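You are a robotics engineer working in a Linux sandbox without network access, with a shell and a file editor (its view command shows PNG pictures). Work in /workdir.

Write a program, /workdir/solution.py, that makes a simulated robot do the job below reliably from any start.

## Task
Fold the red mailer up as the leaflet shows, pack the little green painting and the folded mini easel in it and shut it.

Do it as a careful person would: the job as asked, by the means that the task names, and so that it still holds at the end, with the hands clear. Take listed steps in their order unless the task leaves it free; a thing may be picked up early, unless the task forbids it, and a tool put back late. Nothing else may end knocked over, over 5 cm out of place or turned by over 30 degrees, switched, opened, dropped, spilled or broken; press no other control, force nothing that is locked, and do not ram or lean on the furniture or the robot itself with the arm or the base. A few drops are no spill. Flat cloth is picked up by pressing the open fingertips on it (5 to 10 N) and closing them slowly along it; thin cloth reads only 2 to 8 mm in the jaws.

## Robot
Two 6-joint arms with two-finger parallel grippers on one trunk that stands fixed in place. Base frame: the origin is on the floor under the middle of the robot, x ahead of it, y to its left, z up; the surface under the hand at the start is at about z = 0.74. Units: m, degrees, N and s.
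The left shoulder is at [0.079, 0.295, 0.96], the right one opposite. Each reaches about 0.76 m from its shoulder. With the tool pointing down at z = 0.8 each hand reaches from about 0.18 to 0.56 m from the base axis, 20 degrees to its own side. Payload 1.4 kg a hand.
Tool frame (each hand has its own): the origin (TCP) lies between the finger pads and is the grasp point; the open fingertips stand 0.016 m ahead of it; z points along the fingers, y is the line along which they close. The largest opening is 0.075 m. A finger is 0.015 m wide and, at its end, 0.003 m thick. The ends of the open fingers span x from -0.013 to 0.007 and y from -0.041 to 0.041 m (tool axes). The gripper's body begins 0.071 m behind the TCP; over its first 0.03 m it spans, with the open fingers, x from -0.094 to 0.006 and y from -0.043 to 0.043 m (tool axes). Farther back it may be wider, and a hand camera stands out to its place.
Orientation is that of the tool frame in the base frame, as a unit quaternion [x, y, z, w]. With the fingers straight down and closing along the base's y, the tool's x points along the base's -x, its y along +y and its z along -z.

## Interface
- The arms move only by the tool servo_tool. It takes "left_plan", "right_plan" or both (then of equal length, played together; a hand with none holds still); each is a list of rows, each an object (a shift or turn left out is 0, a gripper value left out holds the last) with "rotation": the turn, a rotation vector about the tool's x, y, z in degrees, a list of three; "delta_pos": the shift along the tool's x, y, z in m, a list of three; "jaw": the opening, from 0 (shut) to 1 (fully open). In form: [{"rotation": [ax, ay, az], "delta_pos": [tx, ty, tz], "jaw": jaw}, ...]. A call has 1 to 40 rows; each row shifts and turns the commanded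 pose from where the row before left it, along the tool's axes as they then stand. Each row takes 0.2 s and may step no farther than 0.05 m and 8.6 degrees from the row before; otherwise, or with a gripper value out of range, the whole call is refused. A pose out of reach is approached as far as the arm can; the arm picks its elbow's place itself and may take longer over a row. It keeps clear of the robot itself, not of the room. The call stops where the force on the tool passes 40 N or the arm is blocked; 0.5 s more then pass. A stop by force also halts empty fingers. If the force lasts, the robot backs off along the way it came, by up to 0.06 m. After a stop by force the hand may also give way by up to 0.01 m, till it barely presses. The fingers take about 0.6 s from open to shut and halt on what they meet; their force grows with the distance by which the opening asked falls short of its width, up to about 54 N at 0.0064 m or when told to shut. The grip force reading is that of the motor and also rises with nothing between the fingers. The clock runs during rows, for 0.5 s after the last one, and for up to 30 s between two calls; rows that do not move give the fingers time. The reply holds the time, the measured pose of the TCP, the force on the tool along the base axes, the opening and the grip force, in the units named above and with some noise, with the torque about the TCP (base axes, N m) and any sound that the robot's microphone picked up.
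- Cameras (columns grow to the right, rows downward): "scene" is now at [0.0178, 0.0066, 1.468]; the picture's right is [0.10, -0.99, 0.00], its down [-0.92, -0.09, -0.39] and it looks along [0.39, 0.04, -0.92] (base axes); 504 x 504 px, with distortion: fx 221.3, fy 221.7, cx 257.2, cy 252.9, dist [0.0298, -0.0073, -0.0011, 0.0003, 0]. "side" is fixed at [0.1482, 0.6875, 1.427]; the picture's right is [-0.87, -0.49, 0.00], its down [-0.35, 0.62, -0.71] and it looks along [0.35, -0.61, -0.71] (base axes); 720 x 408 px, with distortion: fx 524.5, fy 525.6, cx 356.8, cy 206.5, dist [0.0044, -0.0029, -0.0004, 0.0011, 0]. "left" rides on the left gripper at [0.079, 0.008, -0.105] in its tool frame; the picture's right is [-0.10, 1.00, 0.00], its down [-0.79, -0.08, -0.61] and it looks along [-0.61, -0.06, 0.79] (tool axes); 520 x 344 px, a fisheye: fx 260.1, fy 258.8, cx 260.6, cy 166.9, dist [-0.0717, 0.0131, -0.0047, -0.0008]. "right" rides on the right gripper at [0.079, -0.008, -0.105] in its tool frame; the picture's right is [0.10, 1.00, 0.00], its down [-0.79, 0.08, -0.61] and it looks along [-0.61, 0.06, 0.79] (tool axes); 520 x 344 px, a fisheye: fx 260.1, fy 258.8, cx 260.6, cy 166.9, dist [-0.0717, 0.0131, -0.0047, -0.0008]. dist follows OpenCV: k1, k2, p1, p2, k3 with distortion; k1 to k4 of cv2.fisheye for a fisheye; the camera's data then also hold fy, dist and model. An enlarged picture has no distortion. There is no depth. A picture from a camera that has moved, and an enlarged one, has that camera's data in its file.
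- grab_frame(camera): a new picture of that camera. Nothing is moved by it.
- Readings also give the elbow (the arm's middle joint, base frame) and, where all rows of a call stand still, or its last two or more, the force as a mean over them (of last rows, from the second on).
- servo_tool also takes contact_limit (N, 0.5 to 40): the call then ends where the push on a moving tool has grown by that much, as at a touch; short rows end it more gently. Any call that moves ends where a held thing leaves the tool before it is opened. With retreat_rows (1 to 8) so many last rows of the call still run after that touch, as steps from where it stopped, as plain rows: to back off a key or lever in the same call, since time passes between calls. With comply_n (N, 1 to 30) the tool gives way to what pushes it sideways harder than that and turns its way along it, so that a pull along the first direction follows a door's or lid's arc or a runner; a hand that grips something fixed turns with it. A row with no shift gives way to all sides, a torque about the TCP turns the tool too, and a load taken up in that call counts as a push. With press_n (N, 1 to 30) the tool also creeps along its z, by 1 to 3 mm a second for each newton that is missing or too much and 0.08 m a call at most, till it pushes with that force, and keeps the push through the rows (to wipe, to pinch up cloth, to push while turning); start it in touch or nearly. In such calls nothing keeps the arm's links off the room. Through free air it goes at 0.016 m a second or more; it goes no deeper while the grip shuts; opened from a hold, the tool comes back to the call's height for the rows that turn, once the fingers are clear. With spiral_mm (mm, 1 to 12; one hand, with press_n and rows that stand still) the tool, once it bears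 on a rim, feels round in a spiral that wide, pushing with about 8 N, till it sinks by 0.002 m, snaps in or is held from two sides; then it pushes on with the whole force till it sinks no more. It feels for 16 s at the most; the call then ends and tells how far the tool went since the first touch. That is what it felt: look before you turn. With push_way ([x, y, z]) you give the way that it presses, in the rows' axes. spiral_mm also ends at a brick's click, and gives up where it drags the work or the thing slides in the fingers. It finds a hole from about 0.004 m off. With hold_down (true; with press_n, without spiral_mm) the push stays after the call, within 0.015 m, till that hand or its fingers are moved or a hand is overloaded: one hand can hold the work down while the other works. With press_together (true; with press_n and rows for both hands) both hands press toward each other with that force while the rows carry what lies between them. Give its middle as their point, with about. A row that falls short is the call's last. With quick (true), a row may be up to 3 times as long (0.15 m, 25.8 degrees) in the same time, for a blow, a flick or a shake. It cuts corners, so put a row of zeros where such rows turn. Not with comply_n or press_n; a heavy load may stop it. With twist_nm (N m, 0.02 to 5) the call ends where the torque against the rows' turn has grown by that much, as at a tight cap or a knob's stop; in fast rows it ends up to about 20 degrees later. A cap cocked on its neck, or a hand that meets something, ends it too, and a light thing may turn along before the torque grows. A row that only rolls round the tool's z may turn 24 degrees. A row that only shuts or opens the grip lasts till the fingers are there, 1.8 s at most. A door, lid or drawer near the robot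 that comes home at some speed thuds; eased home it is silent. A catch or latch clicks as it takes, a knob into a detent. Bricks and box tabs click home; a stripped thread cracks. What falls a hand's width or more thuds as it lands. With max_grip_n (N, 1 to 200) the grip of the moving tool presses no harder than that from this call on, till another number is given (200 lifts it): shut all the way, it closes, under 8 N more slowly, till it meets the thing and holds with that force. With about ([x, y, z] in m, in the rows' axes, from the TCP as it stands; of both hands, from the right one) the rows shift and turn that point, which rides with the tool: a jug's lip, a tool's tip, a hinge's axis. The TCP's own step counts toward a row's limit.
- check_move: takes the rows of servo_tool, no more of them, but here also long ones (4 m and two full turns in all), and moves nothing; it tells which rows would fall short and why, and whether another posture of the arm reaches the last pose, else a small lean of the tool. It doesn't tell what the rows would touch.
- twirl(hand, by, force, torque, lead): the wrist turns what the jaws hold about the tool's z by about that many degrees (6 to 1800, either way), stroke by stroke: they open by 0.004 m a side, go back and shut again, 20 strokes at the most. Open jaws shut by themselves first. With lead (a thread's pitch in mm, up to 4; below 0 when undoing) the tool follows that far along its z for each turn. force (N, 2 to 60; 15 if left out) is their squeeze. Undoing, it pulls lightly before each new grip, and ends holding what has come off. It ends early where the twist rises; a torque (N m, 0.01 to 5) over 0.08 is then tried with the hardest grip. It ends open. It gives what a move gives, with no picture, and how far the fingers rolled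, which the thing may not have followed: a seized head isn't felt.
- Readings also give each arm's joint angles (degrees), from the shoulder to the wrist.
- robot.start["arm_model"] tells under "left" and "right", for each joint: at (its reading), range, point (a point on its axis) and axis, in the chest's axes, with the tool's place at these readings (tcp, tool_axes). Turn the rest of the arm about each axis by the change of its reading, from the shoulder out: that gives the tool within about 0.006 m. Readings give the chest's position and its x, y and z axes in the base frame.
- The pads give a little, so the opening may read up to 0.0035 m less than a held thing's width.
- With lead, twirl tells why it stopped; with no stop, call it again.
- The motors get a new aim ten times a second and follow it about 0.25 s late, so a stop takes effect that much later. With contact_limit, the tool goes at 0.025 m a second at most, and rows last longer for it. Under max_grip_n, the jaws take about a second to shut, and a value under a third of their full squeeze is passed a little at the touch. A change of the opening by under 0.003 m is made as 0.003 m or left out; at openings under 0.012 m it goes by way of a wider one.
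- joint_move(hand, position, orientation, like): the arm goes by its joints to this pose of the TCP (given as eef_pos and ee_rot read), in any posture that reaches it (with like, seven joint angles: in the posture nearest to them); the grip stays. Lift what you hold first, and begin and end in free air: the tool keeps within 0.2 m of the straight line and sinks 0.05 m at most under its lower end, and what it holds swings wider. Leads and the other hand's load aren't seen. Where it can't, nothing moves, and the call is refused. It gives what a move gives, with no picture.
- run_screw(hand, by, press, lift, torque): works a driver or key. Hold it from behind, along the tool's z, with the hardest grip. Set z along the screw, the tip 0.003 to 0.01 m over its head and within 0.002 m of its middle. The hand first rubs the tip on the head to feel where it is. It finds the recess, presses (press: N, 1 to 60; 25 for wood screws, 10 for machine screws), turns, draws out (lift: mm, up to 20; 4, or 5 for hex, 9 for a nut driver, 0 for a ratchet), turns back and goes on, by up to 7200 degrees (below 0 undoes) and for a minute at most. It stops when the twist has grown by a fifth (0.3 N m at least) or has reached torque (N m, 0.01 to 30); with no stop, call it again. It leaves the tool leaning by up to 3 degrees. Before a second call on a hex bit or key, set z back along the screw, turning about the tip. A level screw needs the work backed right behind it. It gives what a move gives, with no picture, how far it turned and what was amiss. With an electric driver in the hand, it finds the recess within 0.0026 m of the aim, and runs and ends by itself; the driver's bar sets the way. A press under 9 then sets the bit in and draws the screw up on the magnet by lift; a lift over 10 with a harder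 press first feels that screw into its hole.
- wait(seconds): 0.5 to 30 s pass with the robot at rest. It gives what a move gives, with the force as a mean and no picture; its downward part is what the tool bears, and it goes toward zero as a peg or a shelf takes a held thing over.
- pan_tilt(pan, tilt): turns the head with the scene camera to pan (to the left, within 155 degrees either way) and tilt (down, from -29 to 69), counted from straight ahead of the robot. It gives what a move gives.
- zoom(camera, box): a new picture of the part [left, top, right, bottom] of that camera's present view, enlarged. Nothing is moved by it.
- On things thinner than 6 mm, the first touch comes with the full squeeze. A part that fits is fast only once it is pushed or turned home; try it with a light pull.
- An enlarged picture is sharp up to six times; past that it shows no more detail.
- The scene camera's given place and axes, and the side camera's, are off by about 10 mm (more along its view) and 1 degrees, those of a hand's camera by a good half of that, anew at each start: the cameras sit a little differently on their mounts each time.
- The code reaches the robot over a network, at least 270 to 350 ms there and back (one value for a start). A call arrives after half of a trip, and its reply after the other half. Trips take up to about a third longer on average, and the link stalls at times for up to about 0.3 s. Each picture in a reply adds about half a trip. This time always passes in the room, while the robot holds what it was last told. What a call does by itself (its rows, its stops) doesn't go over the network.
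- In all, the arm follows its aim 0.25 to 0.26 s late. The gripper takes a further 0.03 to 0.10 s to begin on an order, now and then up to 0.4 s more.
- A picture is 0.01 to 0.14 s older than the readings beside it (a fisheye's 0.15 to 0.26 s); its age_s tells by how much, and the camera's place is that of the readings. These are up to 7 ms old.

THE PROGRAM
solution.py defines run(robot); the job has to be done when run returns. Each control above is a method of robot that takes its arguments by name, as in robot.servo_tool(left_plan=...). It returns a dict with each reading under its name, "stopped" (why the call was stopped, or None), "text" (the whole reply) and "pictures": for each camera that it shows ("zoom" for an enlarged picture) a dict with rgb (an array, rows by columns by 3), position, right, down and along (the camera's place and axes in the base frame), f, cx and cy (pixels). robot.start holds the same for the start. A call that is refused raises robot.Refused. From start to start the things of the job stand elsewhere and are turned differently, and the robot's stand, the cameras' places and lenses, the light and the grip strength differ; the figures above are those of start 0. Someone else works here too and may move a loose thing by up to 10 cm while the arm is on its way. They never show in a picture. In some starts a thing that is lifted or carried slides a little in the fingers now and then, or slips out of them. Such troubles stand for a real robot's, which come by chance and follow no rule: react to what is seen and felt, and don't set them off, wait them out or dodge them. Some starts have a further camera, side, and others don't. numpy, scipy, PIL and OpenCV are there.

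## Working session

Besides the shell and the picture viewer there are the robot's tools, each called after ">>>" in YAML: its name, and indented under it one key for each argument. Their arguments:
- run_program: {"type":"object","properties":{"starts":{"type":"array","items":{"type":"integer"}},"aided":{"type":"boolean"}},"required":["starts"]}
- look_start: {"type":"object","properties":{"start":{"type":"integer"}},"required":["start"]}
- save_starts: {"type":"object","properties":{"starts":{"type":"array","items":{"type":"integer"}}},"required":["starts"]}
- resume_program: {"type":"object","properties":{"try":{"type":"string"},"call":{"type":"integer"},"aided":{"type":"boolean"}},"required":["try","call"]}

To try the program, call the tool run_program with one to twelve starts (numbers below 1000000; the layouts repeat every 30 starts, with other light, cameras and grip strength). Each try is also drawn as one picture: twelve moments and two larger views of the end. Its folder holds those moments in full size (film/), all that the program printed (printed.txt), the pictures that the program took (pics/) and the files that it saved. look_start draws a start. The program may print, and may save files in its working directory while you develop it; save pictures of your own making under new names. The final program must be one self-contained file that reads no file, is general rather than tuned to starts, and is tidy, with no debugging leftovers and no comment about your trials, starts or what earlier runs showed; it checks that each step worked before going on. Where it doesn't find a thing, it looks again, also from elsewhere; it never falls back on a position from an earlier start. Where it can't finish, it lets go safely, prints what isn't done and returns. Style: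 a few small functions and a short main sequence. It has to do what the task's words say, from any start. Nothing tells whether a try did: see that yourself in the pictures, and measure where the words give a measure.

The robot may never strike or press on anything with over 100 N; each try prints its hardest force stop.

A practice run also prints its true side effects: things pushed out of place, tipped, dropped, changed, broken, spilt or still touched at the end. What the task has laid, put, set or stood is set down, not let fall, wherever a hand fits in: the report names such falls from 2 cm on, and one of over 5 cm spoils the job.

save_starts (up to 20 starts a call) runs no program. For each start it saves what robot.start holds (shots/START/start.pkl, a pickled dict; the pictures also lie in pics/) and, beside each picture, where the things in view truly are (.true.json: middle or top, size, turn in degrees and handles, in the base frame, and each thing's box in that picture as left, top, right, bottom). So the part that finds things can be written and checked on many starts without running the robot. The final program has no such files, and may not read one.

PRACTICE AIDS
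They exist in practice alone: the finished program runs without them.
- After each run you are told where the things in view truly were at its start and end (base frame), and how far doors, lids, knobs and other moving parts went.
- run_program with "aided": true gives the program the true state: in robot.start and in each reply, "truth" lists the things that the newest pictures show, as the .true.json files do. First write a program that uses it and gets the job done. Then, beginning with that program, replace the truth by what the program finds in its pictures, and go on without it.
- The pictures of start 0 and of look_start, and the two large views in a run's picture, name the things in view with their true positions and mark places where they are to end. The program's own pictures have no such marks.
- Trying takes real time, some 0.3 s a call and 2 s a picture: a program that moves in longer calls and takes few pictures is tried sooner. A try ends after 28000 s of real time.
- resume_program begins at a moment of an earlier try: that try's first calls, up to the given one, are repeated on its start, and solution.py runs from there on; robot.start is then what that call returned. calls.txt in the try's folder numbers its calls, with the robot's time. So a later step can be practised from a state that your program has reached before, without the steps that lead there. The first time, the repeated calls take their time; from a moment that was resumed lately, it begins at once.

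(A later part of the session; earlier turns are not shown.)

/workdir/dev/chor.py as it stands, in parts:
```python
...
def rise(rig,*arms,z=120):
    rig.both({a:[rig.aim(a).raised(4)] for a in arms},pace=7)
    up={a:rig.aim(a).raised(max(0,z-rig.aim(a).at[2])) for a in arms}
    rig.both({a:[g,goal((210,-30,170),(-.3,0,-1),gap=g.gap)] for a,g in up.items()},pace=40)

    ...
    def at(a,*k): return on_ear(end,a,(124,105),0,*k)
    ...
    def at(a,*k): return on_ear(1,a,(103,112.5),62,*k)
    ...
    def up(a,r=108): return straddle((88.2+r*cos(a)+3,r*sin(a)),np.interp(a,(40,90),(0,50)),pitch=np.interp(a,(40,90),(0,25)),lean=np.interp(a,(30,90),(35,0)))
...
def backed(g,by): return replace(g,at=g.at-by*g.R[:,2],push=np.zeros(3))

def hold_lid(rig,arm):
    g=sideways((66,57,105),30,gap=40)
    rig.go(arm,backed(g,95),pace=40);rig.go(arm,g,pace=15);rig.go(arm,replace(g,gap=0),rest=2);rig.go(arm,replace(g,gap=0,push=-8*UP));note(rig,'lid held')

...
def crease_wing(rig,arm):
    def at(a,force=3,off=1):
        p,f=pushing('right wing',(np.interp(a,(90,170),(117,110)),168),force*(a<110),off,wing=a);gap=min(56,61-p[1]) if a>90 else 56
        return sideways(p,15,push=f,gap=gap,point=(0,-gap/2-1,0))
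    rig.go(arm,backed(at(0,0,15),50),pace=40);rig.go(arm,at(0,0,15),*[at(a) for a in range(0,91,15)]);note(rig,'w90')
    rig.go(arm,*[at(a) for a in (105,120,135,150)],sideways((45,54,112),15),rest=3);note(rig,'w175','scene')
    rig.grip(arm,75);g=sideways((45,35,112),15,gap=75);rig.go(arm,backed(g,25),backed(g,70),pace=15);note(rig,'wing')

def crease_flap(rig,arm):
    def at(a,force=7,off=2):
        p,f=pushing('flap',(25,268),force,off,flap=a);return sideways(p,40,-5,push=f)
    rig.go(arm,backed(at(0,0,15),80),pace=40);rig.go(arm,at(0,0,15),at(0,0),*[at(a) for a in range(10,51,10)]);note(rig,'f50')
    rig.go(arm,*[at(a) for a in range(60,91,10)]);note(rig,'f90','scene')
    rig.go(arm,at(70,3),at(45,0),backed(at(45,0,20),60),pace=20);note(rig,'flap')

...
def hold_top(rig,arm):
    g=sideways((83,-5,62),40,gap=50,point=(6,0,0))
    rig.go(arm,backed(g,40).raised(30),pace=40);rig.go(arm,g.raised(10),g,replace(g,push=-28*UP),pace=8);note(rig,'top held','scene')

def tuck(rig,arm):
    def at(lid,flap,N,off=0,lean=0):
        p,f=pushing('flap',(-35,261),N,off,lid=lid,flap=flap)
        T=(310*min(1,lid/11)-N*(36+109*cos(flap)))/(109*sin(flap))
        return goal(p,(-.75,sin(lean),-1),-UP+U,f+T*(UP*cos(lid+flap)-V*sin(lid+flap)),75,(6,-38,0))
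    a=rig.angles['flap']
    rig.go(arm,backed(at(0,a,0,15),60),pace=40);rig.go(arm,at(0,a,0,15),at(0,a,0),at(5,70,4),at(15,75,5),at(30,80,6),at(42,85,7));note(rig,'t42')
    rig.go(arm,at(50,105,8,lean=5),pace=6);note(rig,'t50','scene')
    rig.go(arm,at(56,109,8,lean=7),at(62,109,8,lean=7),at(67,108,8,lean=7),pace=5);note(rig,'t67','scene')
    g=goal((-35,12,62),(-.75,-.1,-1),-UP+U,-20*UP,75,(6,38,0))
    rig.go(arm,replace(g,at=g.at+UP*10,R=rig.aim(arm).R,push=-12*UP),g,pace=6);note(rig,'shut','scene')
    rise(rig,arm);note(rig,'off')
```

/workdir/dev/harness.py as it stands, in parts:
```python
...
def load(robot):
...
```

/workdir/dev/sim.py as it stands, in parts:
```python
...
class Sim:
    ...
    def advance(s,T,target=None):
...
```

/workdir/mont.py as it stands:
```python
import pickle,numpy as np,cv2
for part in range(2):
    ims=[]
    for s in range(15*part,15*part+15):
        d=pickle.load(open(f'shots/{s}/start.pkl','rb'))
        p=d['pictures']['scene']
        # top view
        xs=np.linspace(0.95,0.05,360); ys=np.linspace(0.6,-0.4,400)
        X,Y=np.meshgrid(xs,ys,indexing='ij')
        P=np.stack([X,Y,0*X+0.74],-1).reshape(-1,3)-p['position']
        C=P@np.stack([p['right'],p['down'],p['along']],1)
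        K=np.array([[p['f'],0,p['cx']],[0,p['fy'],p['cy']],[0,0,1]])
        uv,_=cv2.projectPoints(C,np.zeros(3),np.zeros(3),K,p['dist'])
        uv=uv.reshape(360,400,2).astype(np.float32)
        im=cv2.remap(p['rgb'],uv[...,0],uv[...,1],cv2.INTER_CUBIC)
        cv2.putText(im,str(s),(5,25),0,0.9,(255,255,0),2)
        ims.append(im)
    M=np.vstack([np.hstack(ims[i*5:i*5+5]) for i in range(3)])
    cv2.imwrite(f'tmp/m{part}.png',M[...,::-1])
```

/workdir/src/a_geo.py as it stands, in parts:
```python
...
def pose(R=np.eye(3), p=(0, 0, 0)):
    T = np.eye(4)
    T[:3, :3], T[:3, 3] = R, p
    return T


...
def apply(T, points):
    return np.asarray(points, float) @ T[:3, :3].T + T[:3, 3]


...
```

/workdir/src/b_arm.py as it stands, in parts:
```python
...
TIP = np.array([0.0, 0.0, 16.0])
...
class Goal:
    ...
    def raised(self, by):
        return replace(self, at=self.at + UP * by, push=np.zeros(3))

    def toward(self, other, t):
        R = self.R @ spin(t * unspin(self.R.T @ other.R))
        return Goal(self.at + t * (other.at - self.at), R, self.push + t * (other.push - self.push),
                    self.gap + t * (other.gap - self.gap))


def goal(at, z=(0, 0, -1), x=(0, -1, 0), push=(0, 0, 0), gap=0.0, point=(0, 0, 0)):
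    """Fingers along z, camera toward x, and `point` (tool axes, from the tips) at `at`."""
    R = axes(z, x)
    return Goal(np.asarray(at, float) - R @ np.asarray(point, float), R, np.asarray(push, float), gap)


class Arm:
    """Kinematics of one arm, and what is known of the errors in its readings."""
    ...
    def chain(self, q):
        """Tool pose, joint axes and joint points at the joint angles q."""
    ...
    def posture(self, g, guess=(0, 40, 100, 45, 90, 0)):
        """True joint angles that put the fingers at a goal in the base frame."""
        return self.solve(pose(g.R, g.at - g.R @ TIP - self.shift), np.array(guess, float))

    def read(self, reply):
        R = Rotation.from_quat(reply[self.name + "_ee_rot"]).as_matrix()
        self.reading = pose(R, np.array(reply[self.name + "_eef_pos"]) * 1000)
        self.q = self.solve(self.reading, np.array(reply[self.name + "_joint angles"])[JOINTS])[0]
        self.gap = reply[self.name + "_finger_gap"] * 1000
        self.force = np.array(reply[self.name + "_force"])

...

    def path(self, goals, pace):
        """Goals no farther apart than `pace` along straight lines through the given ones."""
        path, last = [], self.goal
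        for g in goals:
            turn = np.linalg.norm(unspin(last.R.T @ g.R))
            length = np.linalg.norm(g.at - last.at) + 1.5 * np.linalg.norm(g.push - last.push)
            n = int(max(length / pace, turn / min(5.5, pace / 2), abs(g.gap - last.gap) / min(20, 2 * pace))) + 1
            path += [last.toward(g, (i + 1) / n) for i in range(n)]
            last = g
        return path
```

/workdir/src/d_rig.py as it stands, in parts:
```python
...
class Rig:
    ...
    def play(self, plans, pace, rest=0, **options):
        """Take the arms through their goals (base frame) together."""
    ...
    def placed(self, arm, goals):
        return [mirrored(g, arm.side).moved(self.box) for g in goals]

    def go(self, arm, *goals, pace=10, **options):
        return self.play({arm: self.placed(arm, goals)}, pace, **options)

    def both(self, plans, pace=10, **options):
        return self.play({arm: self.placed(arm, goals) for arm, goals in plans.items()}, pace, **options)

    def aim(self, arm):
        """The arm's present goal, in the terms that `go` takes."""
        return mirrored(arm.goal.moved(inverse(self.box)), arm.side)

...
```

```bash
cd /workdir; cat dev/sim.py; cat dev/t1.py; echo ----; cat tmp/z.py; echo ----; cat tmp/y.py; echo; cat dev/f1.py
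```

```text
"""Own rough physics model with the robot's interface."""
import re, mujoco, pickle, numpy as np, cv2, copy, collections
from scipy.spatial import ConvexHull
for f in ('a_geo','b_arm','c_model'): exec(open(f'/workdir/src/{f}.py').read())
np.set_printoptions(precision=1,suppress=True,linewidth=200)
def S(a): return ' '.join('%.6g'%x for x in np.ravel(a))
LIMIT={'front':95,'back':95,'lid':120,'flap':175,'ear':172,'wing':175,'outer':95,'top':100,'inner':125}
LEN={'front':170,'back':170,'lid':155,'flap':145,'ear':54,'wing':101,'outer':113,'top':107,'inner':107}
def finger_parts():
    sec=lambda z,t,x0:[(x,y,z) for x in (x0,6) for y in (0,t)]
    L=[(16,.8,-4.5),(15,1.8,-6),(-14,6.5,-35),(-33,14,-54),(-46,21,-76),(-52,22,-94),(-68,22,-94)]
    return [np.array(sum((sec(*L[i]) for i in ii),[]),float) for ii in ((0,1,2),(2,3),(3,4),(4,5,6))]
class Sim:
    class Refused(Exception): pass
    def __init__(s,box=(380,0,-90),angles={},seed=0,err=0.,my=1.0,mu=.9,items=True,verbose=True):
        rng=np.random.default_rng(seed);s.verbose=verbose
        st=pickle.load(open('/workdir/shots/14/start.pkl','rb'));s.st=st
        s.arms={h:Arm(h,st) for h in ('left','right')};s.meshes={}
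        def mesh(name,V,attr,col):
            V=np.array(V,float);s.meshes[name]=(V,ConvexHull(V).simplices,col);return f'<geom name="{name}" type="mesh" mesh="{name}" {attr}/>'
        def cyl(a,b,r):
            R=axes(np.subtract(b,a),[.3,.5,.1]);t=np.arange(0,360,36);c=np.c_[cos(t),sin(t),0*t]@R.T*r;return np.vstack([c+a,c+b])
        def cub(lo,hi): return [(x,y,z) for x in (lo[0],hi[0]) for y in (lo[1],hi[1]) for z in (lo[2],hi[2])]
        X='';act='';eq=''
        for h,a in s.arms.items():
            bit=2 if h=='left' else 4;c=f'contype="{bit}" conaffinity="{9+6-bit}" priority="1" friction="{mu}" mass="0.02"'
            H=h[0].upper();off=rng.normal(size=3)*err*[1,1,.5]
            X+=f'<body pos="{S(off/1000)}" gravcomp="1">'
            for i in range(6):
                k=np.degrees(STIFFNESS[i])/1000
                X+=f'<body gravcomp="1"><inertial pos="{S(a.points[i]/1000)}" mass=".2" diaginertia="1e-3 1e-3 1e-3"/><joint name="{h}{i}" pos="{S(a.points[i]/1000)}" axis="{S(a.axes[i])}" damping="{k*.06}" armature="{k*.0005}" frictionloss="{k*np.radians(FRICTION_LAG[i]+.04)*rng.uniform(1-.2*err,1+.2*err)}"/>'
                act+=f'<position joint="{h}{i}" kp="{k*(1-.1*(err>0))}"/>'
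                if i in (1,2,3,4): X+=mesh(f'{H}.link{i}',cyl(a.points[i],a.points[i+1],32),c,(200,200,200) if i<3 else (80,80,80))
            T=a.tool;q=Rotation.from_matrix(T[:3,:3]).as_quat()[[3,0,1,2]]
            X+=f'<body name="{h}" gravcomp="1" pos="{S(T[:3,3]/1000)}" quat="{S(q)}">'
            g=(90,90,90);y=8*-a.side
            X+=mesh(H+'.plate',cub((-94,-40,-90),(6,40,-68)),c,g)+mesh(H+'.motor',cyl((-44,0,-90),(-44,0,-195),29),c,g)+mesh(H+'.stalk',cub((-20,-7,-128),(80,7,-114)),c,g)+mesh(H+'.cam',cub((72,y-14,-132),(104,y+14,-100)),c,g)
            for k,n in ((1,'a'),(-1,'b')):
                X+=f'<body gravcomp="1"><joint name="{h}{n}" type="slide" axis="0 {k} 0" range="0 .0375" damping="400" armature="5"/>'+''.join(mesh(f'{H}.{n}{i}',V*[1,k,1],c,(60,70,110) if k>0 else (70,70,70)) for i,V in enumerate(finger_parts()))+'</body>'
            act+=f'<position joint="{h}a" kp="34000" forcerange="-108 108"/>';eq+=f'<joint joint1="{h}a" joint2="{h}b" solref=".004 1" solimp=".99 .999 .001"/>'
            X+='</body>'*8
        def panel(n):
            p=PANELS[n];o=p.outline.copy()
            if n=='base': o=o*[87/88.2,1]
            x=mesh(n,np.vstack([np.c_[o,np.full(len(o),z)] for z in (.05,CARD-.05)]),'contype="8" conaffinity="9" density="160" friction=".4"',(215,70,60))
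            if p.parent:
                x=f'<body name="{n}"><joint name="{n}" pos="{S(np.r_[p.pivot,CARD/2]/1000)}" axis="{p.outward[1]} {-p.outward[0]} 0" range="0 {LIMIT[n.split()[-1]]}" damping="{LEN[n.split()[-1]]*3e-5}" armature="2e-5" stiffness="1" solreflimit=".004 1"/>'+x
            return x+''.join(panel(c) for c in PANELS if PANELS[c].parent==n)+'</body>'
        X+=f'<body name="base" pos="{box[0]/1000} {box[1]/1000} .74" euler="0 0 {box[2]}"><freejoint name="box"/>'+panel('base')
        for side,k in (('right',1),('left',-1)): eq+=f'<connect name="{side}" body1="{side} inner" body2="base" anchor="{k*.213} 0 .0014" active="false" solref=".01 1"/>'
        if items:
            for n,sz,p in (('painting',(26,37.5,8.5),(.33,-.33)),('easel',(24,45,9),(.5,-.33))):
                X+=f'<body name="{n}" pos="{S(p)} {.74+sz[2]/1000}"><freejoint/>'+mesh(n,cub(-np.array(sz),sz),'contype="8" conaffinity="9" mass=".025" friction=".5"',(150,190,60))+'</body>'
        xml=f'''<mujoco><option timestep=".002" integrator="implicitfast" cone="elliptic" impratio="10" noslip_iterations="3"><flag multiccd="enable"/></option><default><geom solref=".004 1" solimp=".99 .999 .001"/></default>
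        <asset>{''.join(f'<mesh name="{n}" vertex="{S(v[0]/1000)}"/>' for n,v in s.meshes.items())}</asset>
        <worldbody><geom name="table" type="plane" size="1 1 1" pos="0 0 .74" friction=".4"/>{X}</worldbody><actuator>{act}</actuator><equality>{eq}</equality></mujoco>'''
        s.m=m=mujoco.MjModel.from_xml_string(xml);s.d=d=mujoco.MjData(m)
        i=m.joint('box').dofadr[0];m.dof_armature[i:i+6]=[.1]*3+[3e-4]*3;mujoco.mj_setConst(m,d)
        for side,k in (('right',1),('left',-1)): m.eq(side).data[3:6]=[k*.0814,0,.0014]
        s.jid=np.array([m.joint(n).id for n in CREASES]);s.qa=m.jnt_qposadr[s.jid]
        s.My=np.array([LEN[n.split()[-1]]*(1.15 if ' ' in n else 2.) for n in CREASES])*1e-3*my;s.rest=np.array([angles.get(n,0.) for n in CREASES],float);d.qpos[s.qa]=np.radians(s.rest)
        s.cmd={h:a.chain(a.zero)[0] for h,a in s.arms.items()};s.qc={h:a.zero.copy() for h,a in s.arms.items()};s.jaw={h:1. for h in s.arms}
        for i,h in enumerate(s.arms):
            d.ctrl[7*i+6]=.0375
            for n in 'ab': d.joint(h+n).qpos=.0375
        s.touch={};s.frames=[];s.sounds=[];s.creases();mujoco.mj_forward(m,d);s.start=dict(st,**s.reply())
    def creases(s):
        th=np.degrees(s.d.qpos[s.qa]);r=np.maximum(s.rest,(th-11.5)/1.72)
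        s.rest=r=np.minimum(r,(th+6.9)/(1-.6*.77))
        s.m.jnt_stiffness[s.jid]=s.My/np.radians(11.5+.77*r);s.m.qpos_spring[s.qa]=np.radians(r)
    def body(s,n): b=s.d.body(n);return pose(b.xmat.reshape(3,3),b.xpos*1000)
    def angles(s): return dict(zip(CREASES,np.degrees(s.d.qpos[s.qa])))
    def advance(s,T,target=None):
        d,m=s.d,s.m;a=d.ctrl.copy();n=int(round(T/.01));f=np.zeros(6)
        for i in range(n):
            if target is not None: d.ctrl[:]=a+(target-a)*(i+1)/n
            s.creases();mujoco.mj_step(m,d,5)
            if i%5==4:
                acc=collections.defaultdict(float)
                for j,(g1,g2) in enumerate(d.contact.geom):
                    if m.geom_priority[g1] or m.geom_priority[g2]:
                        mujoco.mj_contactForce(m,d,j,f);acc['|'.join(sorted([m.geom(g1).name,m.geom(g2).name]))]+=np.linalg.norm(f[:3])
                for k,v in acc.items(): s.touch[k]=max(s.touch.get(k,0),v)
                for side,k in (('right',1),('left',-1)):
                    e=m.eq(side).id
                    if not d.eq_active[e] and np.linalg.norm(apply(inverse(s.body('base'))@s.body(side+' inner'),[k*213,0,1.4])-[k*81.4,0,1.4])<2: d.eq_active[e]=1;s.sounds.append('click')
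    def reply(s):
        r={'t':s.d.time,'stopped':None,'text':' '.join(s.sounds)};s.sounds=[]
        for h,a in s.arms.items():
            q=a.zero+np.degrees([s.d.joint(f'{h}{i}').qpos[0] for i in range(6)]);T,A,P=a.chain(q)
            J=np.vstack([np.cross(A,T[:3,3]-P).T/1000,A.T]);i=7*(h=='right')
            r.update({h+'_eef_pos':T[:3,3]/1000,h+'_ee_rot':Rotation.from_matrix(T[:3,:3]).as_quat(),h+'_joint angles':np.insert(q,2,0),h+'_finger_gap':2*s.d.joint(h+'a').qpos[0],h+'_force':-np.linalg.lstsq(J.T,s.d.actuator_force[i:i+6],rcond=1e-3)[0][:3]})
        return r
    def wait(s,seconds): s.advance(seconds);return s.reply()
    def gap(s):
        t=np.linspace(0,1,9)[:,None];r=np.repeat([62,62,50,50],9);B=[]
        for h,a in s.arms.items():
            P=a.chain(s.qc[h])[2];B.append(np.vstack([P[i]*(1-t)+P[i+1]*t for i in (1,2,3,4)]))
        return (np.linalg.norm(B[0][:,None]-B[1][None],axis=2)-r[:,None]-r[None]).min()
    def servo_tool(s,left_plan=None,right_plan=None,max_grip_n=None):
        plans={h:p for h,p in (('left',left_plan),('right',right_plan)) if p}
        for k in range(max(map(len,plans.values()))):
            c=s.d.ctrl.copy()
            for h,p in plans.items():
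                r=p[k];a=s.arms[h];i=7*(h=='right')
                if max_grip_n: s.m.actuator_forcerange[i+6]=np.array([-2,2])*min(54,max_grip_n)
                assert np.linalg.norm(r['delta_pos'])<=.05 and np.linalg.norm(r['rotation'])<=8.6,r
                s.cmd[h]=s.cmd[h]@pose(spin(r['rotation']),np.array(r['delta_pos'])*1000);s.qc[h],ok=a.solve(s.cmd[h],s.qc[h])
                mg=np.minimum(s.qc[h]-a.limits[0],a.limits[1]-s.qc[h])
                if mg.min()<6: key=f'!{h}J{mg.argmin()+1}';s.touch[key]=max(s.touch.get(key,0),6-mg.min())
                c[i:i+6]=np.radians(s.qc[h]-a.zero);c[i+6]=r['jaw']*.0375-.003*(r['jaw']==0)
            g=s.gap()
            if g<10: s.touch['!arms']=max(s.touch.get('!arms',0),10-g)
            s.advance(.2,c)
        s.advance(.3);return s.reply()
    def state(s):
        B=s.body('base');sh=lambda n:''.join(w[0] for w in n.split()) if ' ' in n else n
        return 'box %.0f %.0f %.0f y%.0f t%.0f '%(*B[:2,3],B[2,3]-740,np.degrees(np.arctan2(B[1,0],B[0,0])),np.degrees(np.arccos(min(1,B[2,2]))))+' '.join('%s=%.0f'%(sh(n),a) for n,a in s.angles().items() if abs(a)>2)
    def note(s,tag,draw=True):
        if s.verbose: print(f'{tag}: {s.state()} ::',' '.join('%s=%.0f'%(k.replace(' ','_'),v) for k,v in sorted(s.touch.items()) if v>.3 and not re.search(getattr(s,'quiet','^$'),k)))
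        s.touch={}
        if draw and s.verbose: s.frames.append((tag,s.d.xpos.copy(),s.d.xmat.copy()))
    def draw(s,fr,eye,at,W=440,H=340,f=900):
        tag,xp,xm=fr;R=axes(np.subtract(at,eye),np.cross(np.subtract(at,eye),UP));C=inverse(pose(R,eye))
        img=np.full((H,W,3),(150,185,155),'u1');Z=np.zeros((H,W))
        for n,(V,F,col) in s.meshes.items():
            b=s.m.geom(n).bodyid[0];P=apply(C@pose(xm[b].reshape(3,3),xp[b]*1000),V)
            if n[2:] in('link1','link2') or P[:,2].min()<30: continue
            uv=P[:,:2]/P[:,2:]*f+[W/2,H/2]
            for t in F:
                lo=np.maximum(uv[t].min(0).astype(int),0);hi=np.minimum(uv[t].max(0).astype(int)+2,[W,H])
                if (hi<=lo).any(): continue
                N=unit(np.cross(P[t[1]]-P[t[0]],P[t[2]]-P[t[0]]));dd=N@P[t[0]]
                if abs(dd)<1: continue
                mk=np.zeros((hi-lo)[::-1],'u1');cv2.fillConvexPoly(mk,((uv[t]-lo)*16).astype('i4'),1,shift=4)
                yy,xx=np.mgrid[lo[1]:hi[1],lo[0]:hi[0]];iz=np.minimum(((xx-W/2)/f*N[0]+(yy-H/2)/f*N[1]+N[2])/dd,1/P[t,2].min())
                z=Z[lo[1]:hi[1],lo[0]:hi[0]];k=(mk>0)&(iz>z);z[k]=iz[k]
                img[lo[1]:hi[1],lo[0]:hi[0]][k]=np.clip(np.array(col)*(.7+.45*np.sign(dd)*(N@unit([.5,.7,.5])))*(1+.08*(len(n)%3-1)),0,255)
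        cv2.putText(img,tag,(4,14),0,.5,(0,0,0));return img
    def film(s,pick=None,eye=(-450,-250,420),at=(0,0,40),cols=4,W=380,H=290,f=620):
        fr=s.frames if pick is None else [s.frames[i] for i in pick] if not isinstance(pick,slice) else s.frames[pick]
        c=s.body('base')[:3,3];im=[s.draw(x,c+eye,c+at,W,H,f) for x in fr];im+=[im[0]*0]*(-len(im)%cols)
        cv2.imwrite('/workdir/tmp/a.png',np.vstack([np.hstack(im[i:i+cols]) for i in range(0,len(im),cols)])[...,::-1])
import sys;sys.path.insert(0,'dev')
from sim import *
for f in ('src/d_rig.py','dev/harness.py','dev/chor.py'): exec(open(f).read())
----
exec(open('dev/t1.py').read())
A={n:90 for n in CREASES if n.split()[-1] not in('lid','flap','wing')}
s=Sim((398,15,-96),A);s.d.eq_active[:]=1;rig=load(s);L,R=rig.left,rig.right
park(rig,L,R);s.quiet="L.[ab][123].(lid|left w)|R.[ab]..front$"
try:
    for f,*a in ((hold_lid,L),(crease_wing,R),(crease_flap,R),(rise,R),(hold_front,R),(let_go,L),(crease_wing,L),(rise,L),(let_go_front,R),(hold_top,R),(tuck,L)): look(rig);f(rig,*a)
    note(rig,"end")
except Failed as e: print(e)
s.film(eye=(-450,-220,330),at=(0,0,110),f=620,cols=5,W=310,H=250)
----
exec(open('dev/t1.py').read())
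A={n:95 for n in CREASES if 'ear' in n};A.update({'left inner':10,'front':44,'back':35})
s=Sim((397,16,-97),A);rig=load(s);L,R=rig.left,rig.right
park(rig,L,R)
try:
    for f,*a in ((lip,R,True),(pinch_front,R),(hold_ears,L),(let_go_front,R),(raise_side,R),(roll_side,R)): look(rig);f(rig,*a)
    note(rig,"end")
except Failed as e: print(e)
s.film(slice(2,18),eye=(-450,-120,330),f=620,cols=4,W=380,H=270)

def run(robot):
    rig=load(robot);L,R=rig.left,rig.right
    try:
        for f,*a in STEPS(L,R): look(rig);f(rig,*a);save(rig,f.__name__)
    except Failed as e: print('FAILED',e)
```

```bash
cd /workdir; cat dev/cal0.py dev/vis0.py dev/rig1.py dev/base.py; ls runs | tail -8; cat dev/mont.py
```

```text
TIPS=np.array([[.0052,-.0385,.0155],[.0052,.0385,.0155]])
def find_tips(pics,X):
    """Pixel of each open fingertip: the end of the region that is dark in every picture."""
    p=pics[0];S=np.stack([q['rgb'].max(2) for q in pics]).astype('f4')
    m=np.median(S,0);out=[]
    for t in TIPS:
        uv=project(p,apply(inv(X),[t,t+[-.004,0,-.02]]));d=unit(uv[0]-uv[1])
        g=np.mgrid[-40:40:.25,-40:40:.25][::-1].transpose(1,2,0)+uv[0]
        w=sample(m,g);lo,hi=np.percentile(w,2),np.percentile(w,60)
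        n,lab,st,_=cv2.connectedComponentsWithStats((w<(lo+hi)/2).astype('u1'))
        P=g[lab==1+st[1:,4].argmax()];s=P@d
        out.append(P[s>s.max()-1.5].mean(0))
    return np.array(out)
def calibrate(kin,X,shots,B):
    """shots: (q, pic, C in box frame)"""
    tips=find_tips([s[1] for s in shots],X)
    def res(x):
        M=X@wiggle(x[:6]);o=[]
        for q,pic,C in shots:
            T=inv(B)@wiggle(np.r_[x[12:15],0,0,0])@kin.fk(q+x[6:12]);S=C@inv(M)
            o+=[(S[:3,3]-T[:3,3])*1000,np.degrees(logr(S[:3,:3]@T[:3,:3].T))*4]
        o.append((project(shots[0][1],apply(inv(M),TIPS))-tips).ravel())
        return np.concatenate(o+[x*np.r_[150,150,80,[60]*3,[25]*6,[200]*3]])
    s=least_squares(res,np.zeros(15))
    print('cal',s.x[:3]*1000,np.degrees(s.x[3:12]).round(1),s.x[12:]*1000,'rms',s.fun[:-19].std().round(2),'tips',s.fun[-19:-15].round(1))
    return X@wiggle(s.x[:6]),s.x[6:12],s.x[12:]
from scipy.optimize import least_squares
HALF=[(0,278),(50.5,278),(58.9,276.3),(66.1,271.6),(70.8,264.4),(72.5,256),(72.5,225),(77.5,225),(77.5,218),(127,201),(127,165),(117,148),(106,134),(92,122),(77.5,117),
 (85,113.5),(112,112),(137,98),(137,63),(134,59.5),(137,57.3),(147.2,57.3),(147.2,53.5),(210.5,50.5),(210.5,-50.5),(147.2,-53.5),(147.2,-57.3),(137,-57.3),(134,-59.5),(137,-63),(137,-98),(112,-112),(85,-113.5),(85,-115.5),(10.5,-115.5),(7.4,-108),(0,-105)]
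def outline(half=HALF,gap=4):
    H=np.array(half,float);V=np.vstack([H,H[-2::-1]*[-1,1]]);P=[];N=[];I=[]
    for k,(a,b) in enumerate(zip(V[:-1],V[1:])):
        L=np.linalg.norm(b-a)
        if L<7.5: continue
        t=(b-a)/L
        for s in np.linspace(3,L-3,max(1,int(L/gap))): P.append([*(a+t*s),0]);N.append([-t[1],t[0],0]);I.append(min(k,len(V)-2-k))
    return np.array(P)/1000,np.array(N),np.array(I)
def redness(rgb):
    f=rgb.astype(np.float32);return (f[...,0]-f[...,1])
def sample(img,uv):
    return cv2.remap(img,uv[...,0].astype('f4'),uv[...,1].astype('f4'),cv2.INTER_LINEAR,borderMode=cv2.BORDER_REPLICATE)
def edge_matches(pic,C,reach,O):
    P,N,I=O;P=P.copy()
    facing=np.sum((C[:3,3]-P)*N,1)>0
    P[:,2]=np.where(facing,0.0,0.0028)
    W=inv(C);uv=project(pic,apply(W,P));t=project(pic,apply(W,P+1e-4*np.cross(N,[0,0,1])))-uv
    n=np.stack([t[:,1],-t[:,0]],1);n/=np.linalg.norm(n,axis=1)[:,None]+1e-12
    n*=np.sign(np.sum(n*(project(pic,apply(W,P+1e-4*N))-uv),1))[:,None]
    s=np.arange(-reach-3,reach+3.01,0.5)
    rgb=pic['rgb'].astype('f4');H,Wd=rgb.shape[:2]
    c=sample(rgb,uv[:,None]+n[:,None]*s[None,:,None])
    r=(c[...,0]-c[...,1])/(c[...,0]+c[...,1]+10)
    d=r[:,4:-8]-r[:,8:-4];k=d.argmax(1);i=np.arange(len(k))
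    inn=r[i,k];out=r[i,k+12]
    seg=r[i[:,None],k[:,None]+np.arange(13)]
    off=s[k]+0.5*(np.clip((seg-out[:,None])/(inn-out+1e-6)[:,None],0,1).sum(1)-0.5)
    ok=(inn>0.25)&(out<0.08)&(c[i,k+12,1]>1.35*c[i,k,1])&(uv[:,0]>4)&(uv[:,0]<Wd-5)&(uv[:,1]>4)&(uv[:,1]<H-5)&(apply(W,P)[:,2]>0.02)
    return P[ok],(uv+n*off[:,None])[ok],n[ok],I[ok],N[ok]
def wiggle(x): return pose(rotv(x[3:6]),x[:3])
def fit_cam(pic,C,O=outline()):
    for reach in (30,20,10,5,3):
        P,uv,n,I,N=edge_matches(pic,C,reach,O)
        f=lambda x:np.sum((project(pic,apply(inv(C@wiggle(x)),P))-uv)*n,1)
        s=least_squares(lambda x:np.r_[f(x),x*10],np.zeros(6),loss='soft_l1',f_scale=reach/10)
        C=C@wiggle(s.x)
    return C,s.fun[:-6],(P,uv,n,I,N)
SIGN={'left':-1,'right':1}
def tool(at,z,x,point=(0,0,16)):
    R=frame(z,x);return pose(R,(np.asarray(at,float)-R@np.asarray(point,float))/1000)
def lerp(a,b,t):
    return pose(a[:3,:3]@rotv(t*logr(a[:3,:3].T@b[:3,:3])),a[:3,3]*(1-t)+b[:3,3]*t)
def cs(a): return np.cos(np.radians(a)),np.sin(np.radians(a))
class Rig1(Rig):
    def __init__(s,robot):
        s.robot=robot;s.last=robot.start
        if robot.start['t']>0:
            import glob
            f=min(glob.glob('/workdir/tmp/st_*.pkl'),key=lambda f:abs(float(f.split('_')[1])-s.last['t'])+1000*abs(float(f.split('_')[2][:-4])-s.last['right_eef_pos'][0]))
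            s.__dict__.update(pickle.load(open(f,'rb')))
            s.kin={h:Kin(s.model[h]) for h in HANDS};s.resumed=True
        else:
            Rig.__init__(s,robot);s.model=robot.start['arm_model'];s.resumed=False
            s.X={h:inv(read_pose(s.last,h))@cam_pose(s.last['pictures'][h]) for h in HANDS}
            s.M=dict(s.X);s.dq={h:np.zeros(6) for h in HANDS};s.db={h:np.zeros(3) for h in HANDS}
            s.B=true_box(truth_of(robot.start));s.sc=robot.start['pictures']['scene']
    def key(s): return '/workdir/tmp/st_%s_%s.pkl'%(s.last['t'],s.last['right_eef_pos'][0])
    def save(s,tag=''):
        s.last=s.robot.wait(seconds=0.5)
        pickle.dump({k:v for k,v in s.__dict__.items() if k not in('robot','kin')},open(s.key(),'wb'));print('SAVED',tag,s.last['t'])
    def to_cmd(s,h,G):
        G,F=G if isinstance(G,tuple) else (G,None)
        q,e=s.kin[h].ik(pose(p=-s.db[h])@s.B@G)
        if e>1e-3: print('IK',h,round(e,3),np.degrees(q).round(),G[:3,3]*1000)
        if F is not None:
            T,J=s.kin[h].jac(q);F=s.B[:3,:3]@np.array(F,float)
            q=q+J.T@np.r_[F,np.cross(T[:3,2]*.016,F)]/[450,330,330,20,18,10]
        return s.kin[h].fk(q-s.dq[h])
    def to_box(s,h,T):
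        q,_=s.kin[h].ik(T,read_q(s.last,h))
        return inv(s.B)@pose(p=s.db[h])@s.kin[h].fk(q+s.dq[h])
    def at(s,h): return s.to_box(h,read_pose(s.last,h))
    def tip(s,h,pt=(0,0,16)): return (apply(s.at(h),np.array(pt)/1000)*1000).round(1)
    def go(s,h,G,jaw=None,**kw):
        G=G if isinstance(G,list) else [G]
        return s.move({h:[s.to_cmd(h,x) for x in G]},jaw={} if jaw is None else {h:jaw},**kw)
    def go2(s,goals,**kw):
        return s.move({h:[s.to_cmd(h,x) for x in (G if isinstance(G,list) else [G])] for h,G in goals.items()},**kw)
    def jaw(s,h,v,**kw):
        s.last=s.robot.servo_tool(**{h+'_plan':[{'jaw':v}]},**kw);return s.last[h+'_finger_gap']
    def park(s,*hs):
        s.move({h:pose(frame([0,0,-1],[-1,0,0]),[0.3,-0.33*SIGN[h],0.97]) for h in hs},step=.045)
    def calib(s):
        s.park(*HANDS)
        for h in HANDS:
            k=SIGN[h];shots=[]
            for at,z,x in (([70,0,120],[0,0,-1],[0,-1,0]),([0,80,110],[-.5,.3,-1],[0,-1,0]),([20,0,120],[0,.1,-1],[1,-.3,0]),([60,40,110],[-.5,0,-1],[-1,-1,0]),([0,-30,120],[-.3,.3,-1],[1,.6,0]),([40,70,110],[0,.2,-1],[.5,-1,0])):
                m=np.array([k,1,1]);s.go(h,tool(at*m,z*m,x*m),step=.045,hold=2)
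                pic=s.robot.grab_frame(camera=h)['pictures'][h]
                q,_=s.kin[h].ik(cam_pose(pic)@inv(s.X[h]),read_q(s.last,h))
                C,res,_=fit_cam(pic,inv(s.B)@cam_pose(pic))
                if len(res)>80 and np.median(np.abs(res))<.4: shots.append((q,pic,C))
                else: print('bad shot',len(res))
            s.M[h],s.dq[h],s.db[h]=calibrate(s.kin[h],s.X[h],shots,s.B)
            s.park(h)
    def look(s,tag='',cam='side',at=(0,40,30),r=0.2,update=False):
        p=s.sc if cam=='scene' else s.side
        C=apply(inv(cam_pose(p))@s.B,[np.array(at)/1000]);c=project(p,C)[0];w=r*p['f']/C[0,2];hh=w*(1 if cam=='scene' else .57)
        R=s.robot.zoom(camera=cam,box=[c[0]-w,c[1]-hh,c[0]+w,c[1]+hh]);return s.show(tag,R,update)
    def show(s,tag,R=None,update=False):
        T=truth_of(R or s.last);o={''.join(w[0] for w in n.split()[2:]):t['now'] for n,t in sorted(T.items()) if 'now' in t}
        b=''
        if 'red mailer' in T:
            D=inv(s.B)@true_box(T);b='box %.0f %.0f yaw %.0f tilt %s'%(*D[:2,3]*1000,np.degrees(logr(D[:3,:3])[2]),T['red mailer']['tilt'])
            if update: s.B=true_box(T)
        tag and print(tag,b,' '.join('%s=%.0f'%kv for kv in o.items() if abs(kv[1])>0.5));return o
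def arm_balls(kin,q):
    P=kin.chain(q)[2];t=np.linspace(0,1,9)[:,None]
    return np.vstack([P[i]*(1-t)+P[i+1]*t for i in (1,2,3,4)]),np.repeat([.062,.062,.05,.05],9)
def arm_gap(g):
    (a,r),(b,_)=[arm_balls(g.kin[h],g.kin[h].ik(g.cmd[h])[0]) for h in HANDS]
    return (np.linalg.norm(a[:,None]-b[None],axis=2)-r[:,None]-r[None]).min()
_move=Rig.move
def _m(s,*a,**k):
    r=_move(s,*a,**k);d=arm_gap(s)
    if d<.012: print('IK gap',round(d*1000),[s.cmd[h][:3,3] for h in HANDS])
    return r
Rig.move=_m
import numpy as np, cv2, pickle, time
from scipy.spatial.transform import Rotation as Rot
np.set_printoptions(precision=4,suppress=True,linewidth=200)
HANDS=('left','right')
def unit(v):
    v=np.asarray(v,float);return v/np.linalg.norm(v)
def rotv(w):
    return cv2.Rodrigues(np.asarray(w,float))[0]
def logr(R):
    return Rot.from_matrix(R).as_rotvec()
def turn(axis,deg):
    return rotv(unit(axis)*np.radians(deg))
def pose(R=np.eye(3),p=(0,0,0)):
    T=np.eye(4);T[:3,:3]=R;T[:3,3]=p;return T
def inv(T):
    return pose(T[:3,:3].T,-T[:3,:3].T@T[:3,3])
def apply(T,P):
    return np.asarray(P,float)@T[:3,:3].T+T[:3,3]
def frame(z,x):
    z=unit(z);x=np.array(x,float);x=unit(x-z*(x@z))
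    return np.stack([x,np.cross(z,x),z],1)
class Kin:
    def __init__(s,m,chest=(0,0,0.96)):
        k=[0,1,3,4,5,6]
        s.q0=np.radians(np.array(m['at'])[k]);s.lim=np.radians(np.array(m['range'])[k])
        s.pt=np.array(m['point'])[k]+chest;s.ax=np.array([unit(a) for a in np.array(m['axis'])[k]])
        s.T0=pose(Rot.from_matrix(np.array(m['tool_axes']).T).as_matrix(),np.array(m['tcp'])+chest)
    def chain(s,q):
        R=np.eye(3);p=np.zeros(3);A=[];P=[]
        for a,c,d in zip(s.ax,s.pt,q-s.q0):
            A.append(R@a);P.append(R@c+p)
            r=rotv(a*d);p=p+R@(c-r@c);R=R@r
        return pose(R,p)@s.T0,np.array(A),np.array(P)
    def fk(s,q): return s.chain(q)[0]
    def jac(s,q):
        T,A,P=s.chain(q)
        return T,np.vstack([np.cross(A,T[:3,3]-P).T,A.T])
    def ik(s,G,q=None,n=40):
        q=np.radians([0,30,120,30,90,0.]) if q is None else q.copy()
        for i in range(n):
            T,J=s.jac(q)
            e=np.r_[G[:3,3]-T[:3,3],0.2*logr(G[:3,:3]@T[:3,:3].T)]
            if np.abs(e).max()<2e-5:break
            J[3:]*=0.2
            d=np.linalg.solve(J.T@J+1e-5*np.eye(6),J.T@e)
            q=np.clip(q+d*min(1,0.4/np.abs(d).max()),s.lim[:,0],s.lim[:,1])
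        return q,np.linalg.norm(e)
def read_pose(r,h):
    return pose(Rot.from_quat(r[h+'_ee_rot']).as_matrix(),r[h+'_eef_pos'])
def read_q(r,h):
    return np.radians(np.array(r[h+'_joint angles'])[[0,1,3,4,5,6]])
def cam_pose(p):
    return pose(Rot.from_matrix(np.stack([p['right'],p['down'],p['along']],1)).as_matrix(),p['position'])
def project(p,C):
    C=np.atleast_2d(C);z=np.maximum(C[:,2],1e-3);x=C[:,0]/z;y=C[:,1]/z;r2=x*x+y*y
    k=p.get('dist')
    if p.get('model')=='fisheye':
        r=np.sqrt(r2)+1e-12;t=np.arctan(r);t2=t*t
        g=t*(1+t2*(k[0]+t2*(k[1]+t2*(k[2]+t2*k[3]))))/r;x,y=x*g,y*g
    elif k is not None:
        g=1+r2*(k[0]+r2*(k[1]+r2*k[4]))
        x,y=x*g+2*k[2]*x*y+k[3]*(r2+2*x*x),y*g+k[2]*(r2+2*y*y)+2*k[3]*x*y
    return np.stack([x*p['f']+p['cx'],y*p.get('fy',p['f'])+p['cy']],1)
def rays(p,uv):
    uv=np.asarray(uv,float).reshape(-1,1,2)
    K=np.array([[p['f'],0,p['cx']],[0,p.get('fy',p['f']),p['cy']],[0,0,1]])
    if p.get('model')=='fisheye': n=cv2.fisheye.undistortPoints(uv,K,np.array(p['dist']))
    else: n=cv2.undistortPoints(uv,K,np.array(p.get('dist',np.zeros(5))))
    n=n.reshape(-1,2);return np.c_[n,np.ones(len(n))]
def truth_of(r):
    t=r.get('truth') or []
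    if isinstance(t,dict): t=t.get('things',t)
    return {x['name']:x for x in t}
def true_box(T):
    m=T['red mailer'];return pose(turn([0,0,1],m['yaw']),[m['centre'][0],m['centre'][1],0.74])
041_start14
042_start14
043_start14
044_start14
045_start14
046_start14
047_start14
048_start14
import sys,cv2,numpy as np,glob
def mont(files,cols,out='/workdir/tmp/a.png',w=None):
    I=[cv2.imread(f) for f in files]
    if w: I=[cv2.resize(i,(w,int(i.shape[0]*w/i.shape[1])),interpolation=cv2.INTER_AREA) for i in I]
    H=max(i.shape[0] for i in I);W=max(i.shape[1] for i in I)
    rows=(len(I)+cols-1)//cols
    M=np.zeros((H*rows,W*cols,3),np.uint8)
    for k,(i,f) in enumerate(zip(I,files)):
        cv2.putText(i,f.split('/')[-1][:-4],(3,14),0,.5,(0,255,255))
        M[k//cols*H:k//cols*H+i.shape[0],k%cols*W:k%cols*W+i.shape[1]]=i
    cv2.imwrite(out,M)
if __name__=='__main__':
    mont(sys.argv[3:],int(sys.argv[1]),w=int(sys.argv[2]))
```

```bash
cd /workdir; python3 - <<'E'
import re
s=open('dev/sim.py').read()
s=s.replace("r=p[k];a=s.arms[h];i=7*(h=='right')\n","r=dict({'delta_pos':[0,0,0],'rotation':[0,0,0]},**p[k]);a=s.arms[h];i=7*(h=='right');only='rotation' not in p[k]\n")
s=s.replace("            s.advance(.2,c)\n","            s.advance(.8 if only else .2,c)\n")
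open('dev/sim.py','w').write(s)
E
time ./pz; ls runs/048_start14 runs/048_start14/pics | head -30
```

```text
lid held: box 398 15 -0 y-96 t0 :: L.a0|left_wing=10 L.a0|lid=19 L.b0|left_wing=5 L.b0|lid=15
w90: box 398 15 0 y-96 t0 rw=88 :: L.a0|left_wing=26 L.a0|lid=19 L.b0|left_wing=6 L.b0|lid=45 R.b0|right_wing=4
w175: box 399 14 -0 y-95 t0 back=87 lid=3 rw=158 :: L.a0|left_wing=16 L.a0|lid=26 L.b0|left_wing=13 L.b0|lid=20 R.b0|right_wing=4 R.b1|lid=1
wing: box 401 15 0 y-95 t0 back=88 rw=89 :: L.a0|left_wing=9 L.a0|lid=53 L.b0|left_wing=24 L.b0|lid=24 R.b0|right_wing=10 R.b1|lid=15 R.b1|right_wing=7
f50: box 398 17 -0 y-97 t0 flap=46 rw=89 :: L.a0|left_wing=25 L.a0|lid=19 L.b0|left_wing=5 L.b0|lid=33 R.a0|flap=9
f90: box 398 17 -0 y-97 t0 back=87 lid=4 flap=89 rw=89 :: L.a0|left_wing=24 L.a0|lid=14 L.b0|lid=33 R.a0|flap=8 R.b0|flap=4
flap: box 400 16 -0 y-96 t0 flap=45 rw=89 :: L.a0|left_wing=24 L.a0|lid=18 L.b0|left_wing=6 L.b0|lid=32 R.a0|flap=4 R.b0|flap=4
front held: box 400 16 -0 y-96 t0 flap=45 rw=89 :: L.a0|left_wing=13 L.a0|lid=18 L.b0|left_wing=6 L.b0|lid=18 R.b3|flap=10
the left hand cannot reach [456. 180. 866.]
runs/048_start14:
calls.txt
film
film.png
pics
printed.txt
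solution.py

runs/048_start14/pics:
300_zoom.json
300_zoom.png
304_zoom.json
304_zoom.png
307_zoom.json
307_zoom.png
314_zoom.json
314_zoom.png
318_zoom.json
318_zoom.png
326_zoom.json
326_zoom.png
real	0m9.339s
user	0m9.293s
sys	0m0.098s
```

View /workdir/tmp/a.png

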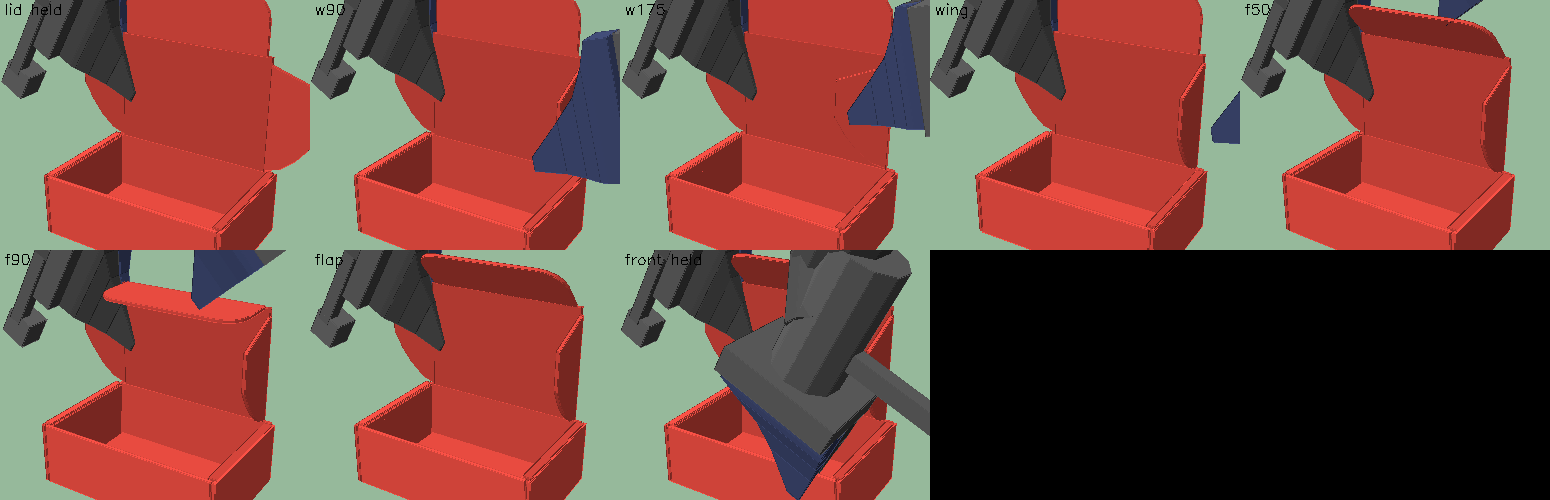

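```bash
cd /workdir; python3 - <<'E'
s=open('src/b_arm.py').read()
s=s.replace('''    def path(self, goals, pace):''','''    def detour(self, first, last):
        """Goals from one to another through free air, with the wrist turning the way that it can."""
        start = self.posture(first, self.aimed)[0]
        end = self.posture(last)[0]
        goals = []
        for t in np.linspace(0, 1, 9)[1:-1]:
            q = start + t * (end - start)
            T = pose(p=self.shift) @ self.chain(q)[0]
            g = replace(first.toward(last, t), R=T[:3, :3])
            T = pose(p=self.shift) @ self.chain(np.clip(self.posture(g, q)[0], *(self.limits + [[2], [-2]])))[0]
            goals.append(replace(g, at=apply(T, TIP), R=T[:3, :3]))
        return goals + [last]

    def path(self, goals, pace):''')
open('src/b_arm.py','w').write(s)
s=open('src/d_rig.py').read()
s=s.replace('''    def aim(self, arm):''','''    def travel(self, ends):
        """Take the arms through free air to these goals."""
        self.play({arm: arm.detour(arm.goal, self.placed(arm, [g])[0]) for arm, g in ends.items()}, 40)

    def aim(self, arm):''')
open('src/d_rig.py','w').write(s)
s=open('dev/chor.py').read()
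s=s.replace('''    rig.both({a:[g,goal((210,-30,170),(-.3,0,-1),gap=g.gap)] for a,g in up.items()},pace=40)''','''    rig.both({a:[g] for a,g in up.items()},pace=40)
    rig.travel({a:goal((210,-30,170),(-.3,0,-1),gap=g.gap) for a,g in up.items()})''')
s=s.replace("rig.go(arm,backed(g,95),pace=40)","rig.travel({arm:backed(g,95)})").replace("rig.go(arm,backed(at(0,0,15),50),pace=40)","rig.travel({arm:backed(at(0,0,15),50)})").replace("rig.go(arm,backed(at(0,0,15),80),pace=40)","rig.travel({arm:backed(at(0,0,15),80)})").replace("rig.go(arm,backed(g,40).raised(30),pace=40)","rig.travel({arm:backed(g,40).raised(30)})").replace("rig.go(arm,backed(at(0,a,0,15),60),pace=40)","rig.travel({arm:backed(at(0,a,0,15),60)})")
open('dev/chor.py','w').write(s)
E
time ./pz | tail -14; python3 - <<'E'
exec(open('/workdir/dev/t1.py').read().replace("'dev'","'/workdir/dev'"))
st=pickle.load(open('/workdir/shots/14/start.pkl','rb'));a=Arm('right',st);print(a.limits);a=Arm('left',st);print(a.limits)
E
```

```text
lid held: box 398 15 -0 y-96 t0 :: L.a0|left_wing=9 L.a0|lid=18 L.b0|left_wing=5 L.b0|lid=15
w90: box 398 15 0 y-96 t0 rw=88 :: L.a0|left_wing=25 L.a0|lid=19 L.b0|left_wing=6 L.b0|lid=45 R.b0|right_wing=4
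w175: box 399 14 -0 y-95 t0 back=87 lid=3 rw=158 :: L.a0|left_wing=16 L.a0|lid=24 L.b0|left_wing=13 L.b0|lid=20 R.b0|right_wing=4 R.b1|lid=1
wing: box 401 15 0 y-95 t0 back=88 rw=89 :: L.a0|left_wing=9 L.a0|lid=51 L.b0|left_wing=24 L.b0|lid=20 R.b0|right_wing=10 R.b1|lid=14
f50: box 398 17 -0 y-97 t0 flap=46 rw=89 :: L.a0|left_wing=24 L.a0|lid=18 L.b0|left_wing=7 L.b0|lid=33 R.a0|flap=9
f90: box 398 17 -0 y-97 t0 back=88 lid=4 flap=89 rw=89 :: L.a0|left_wing=24 L.a0|lid=14 L.b0|lid=32 R.a0|flap=8 R.b0|flap=4
flap: box 400 16 -0 y-96 t0 flap=45 rw=89 :: L.a0|left_wing=23 L.a0|lid=18 L.b0|left_wing=7 L.b0|lid=31 R.a0|flap=4 R.b0|flap=4
front held: box 400 16 -0 y-96 t0 flap=45 rw=89 :: L.a0|left_wing=13 L.a0|lid=19 L.b0|left_wing=6 L.b0|lid=18 R.b3|flap=10
the left hand cannot reach [457. 181. 866.]
[[-148.  -88.    2.  -88.    2. -118.]
 [ 173.  118.  175.   88.  178.  118.]]
[[-148.  -88.    2.  -88.    2. -118.]
 [ 173.  118.  175.   88.  178.  118.]]
real	0m10.013s
user	0m10.052s
sys	0m0.106s
```

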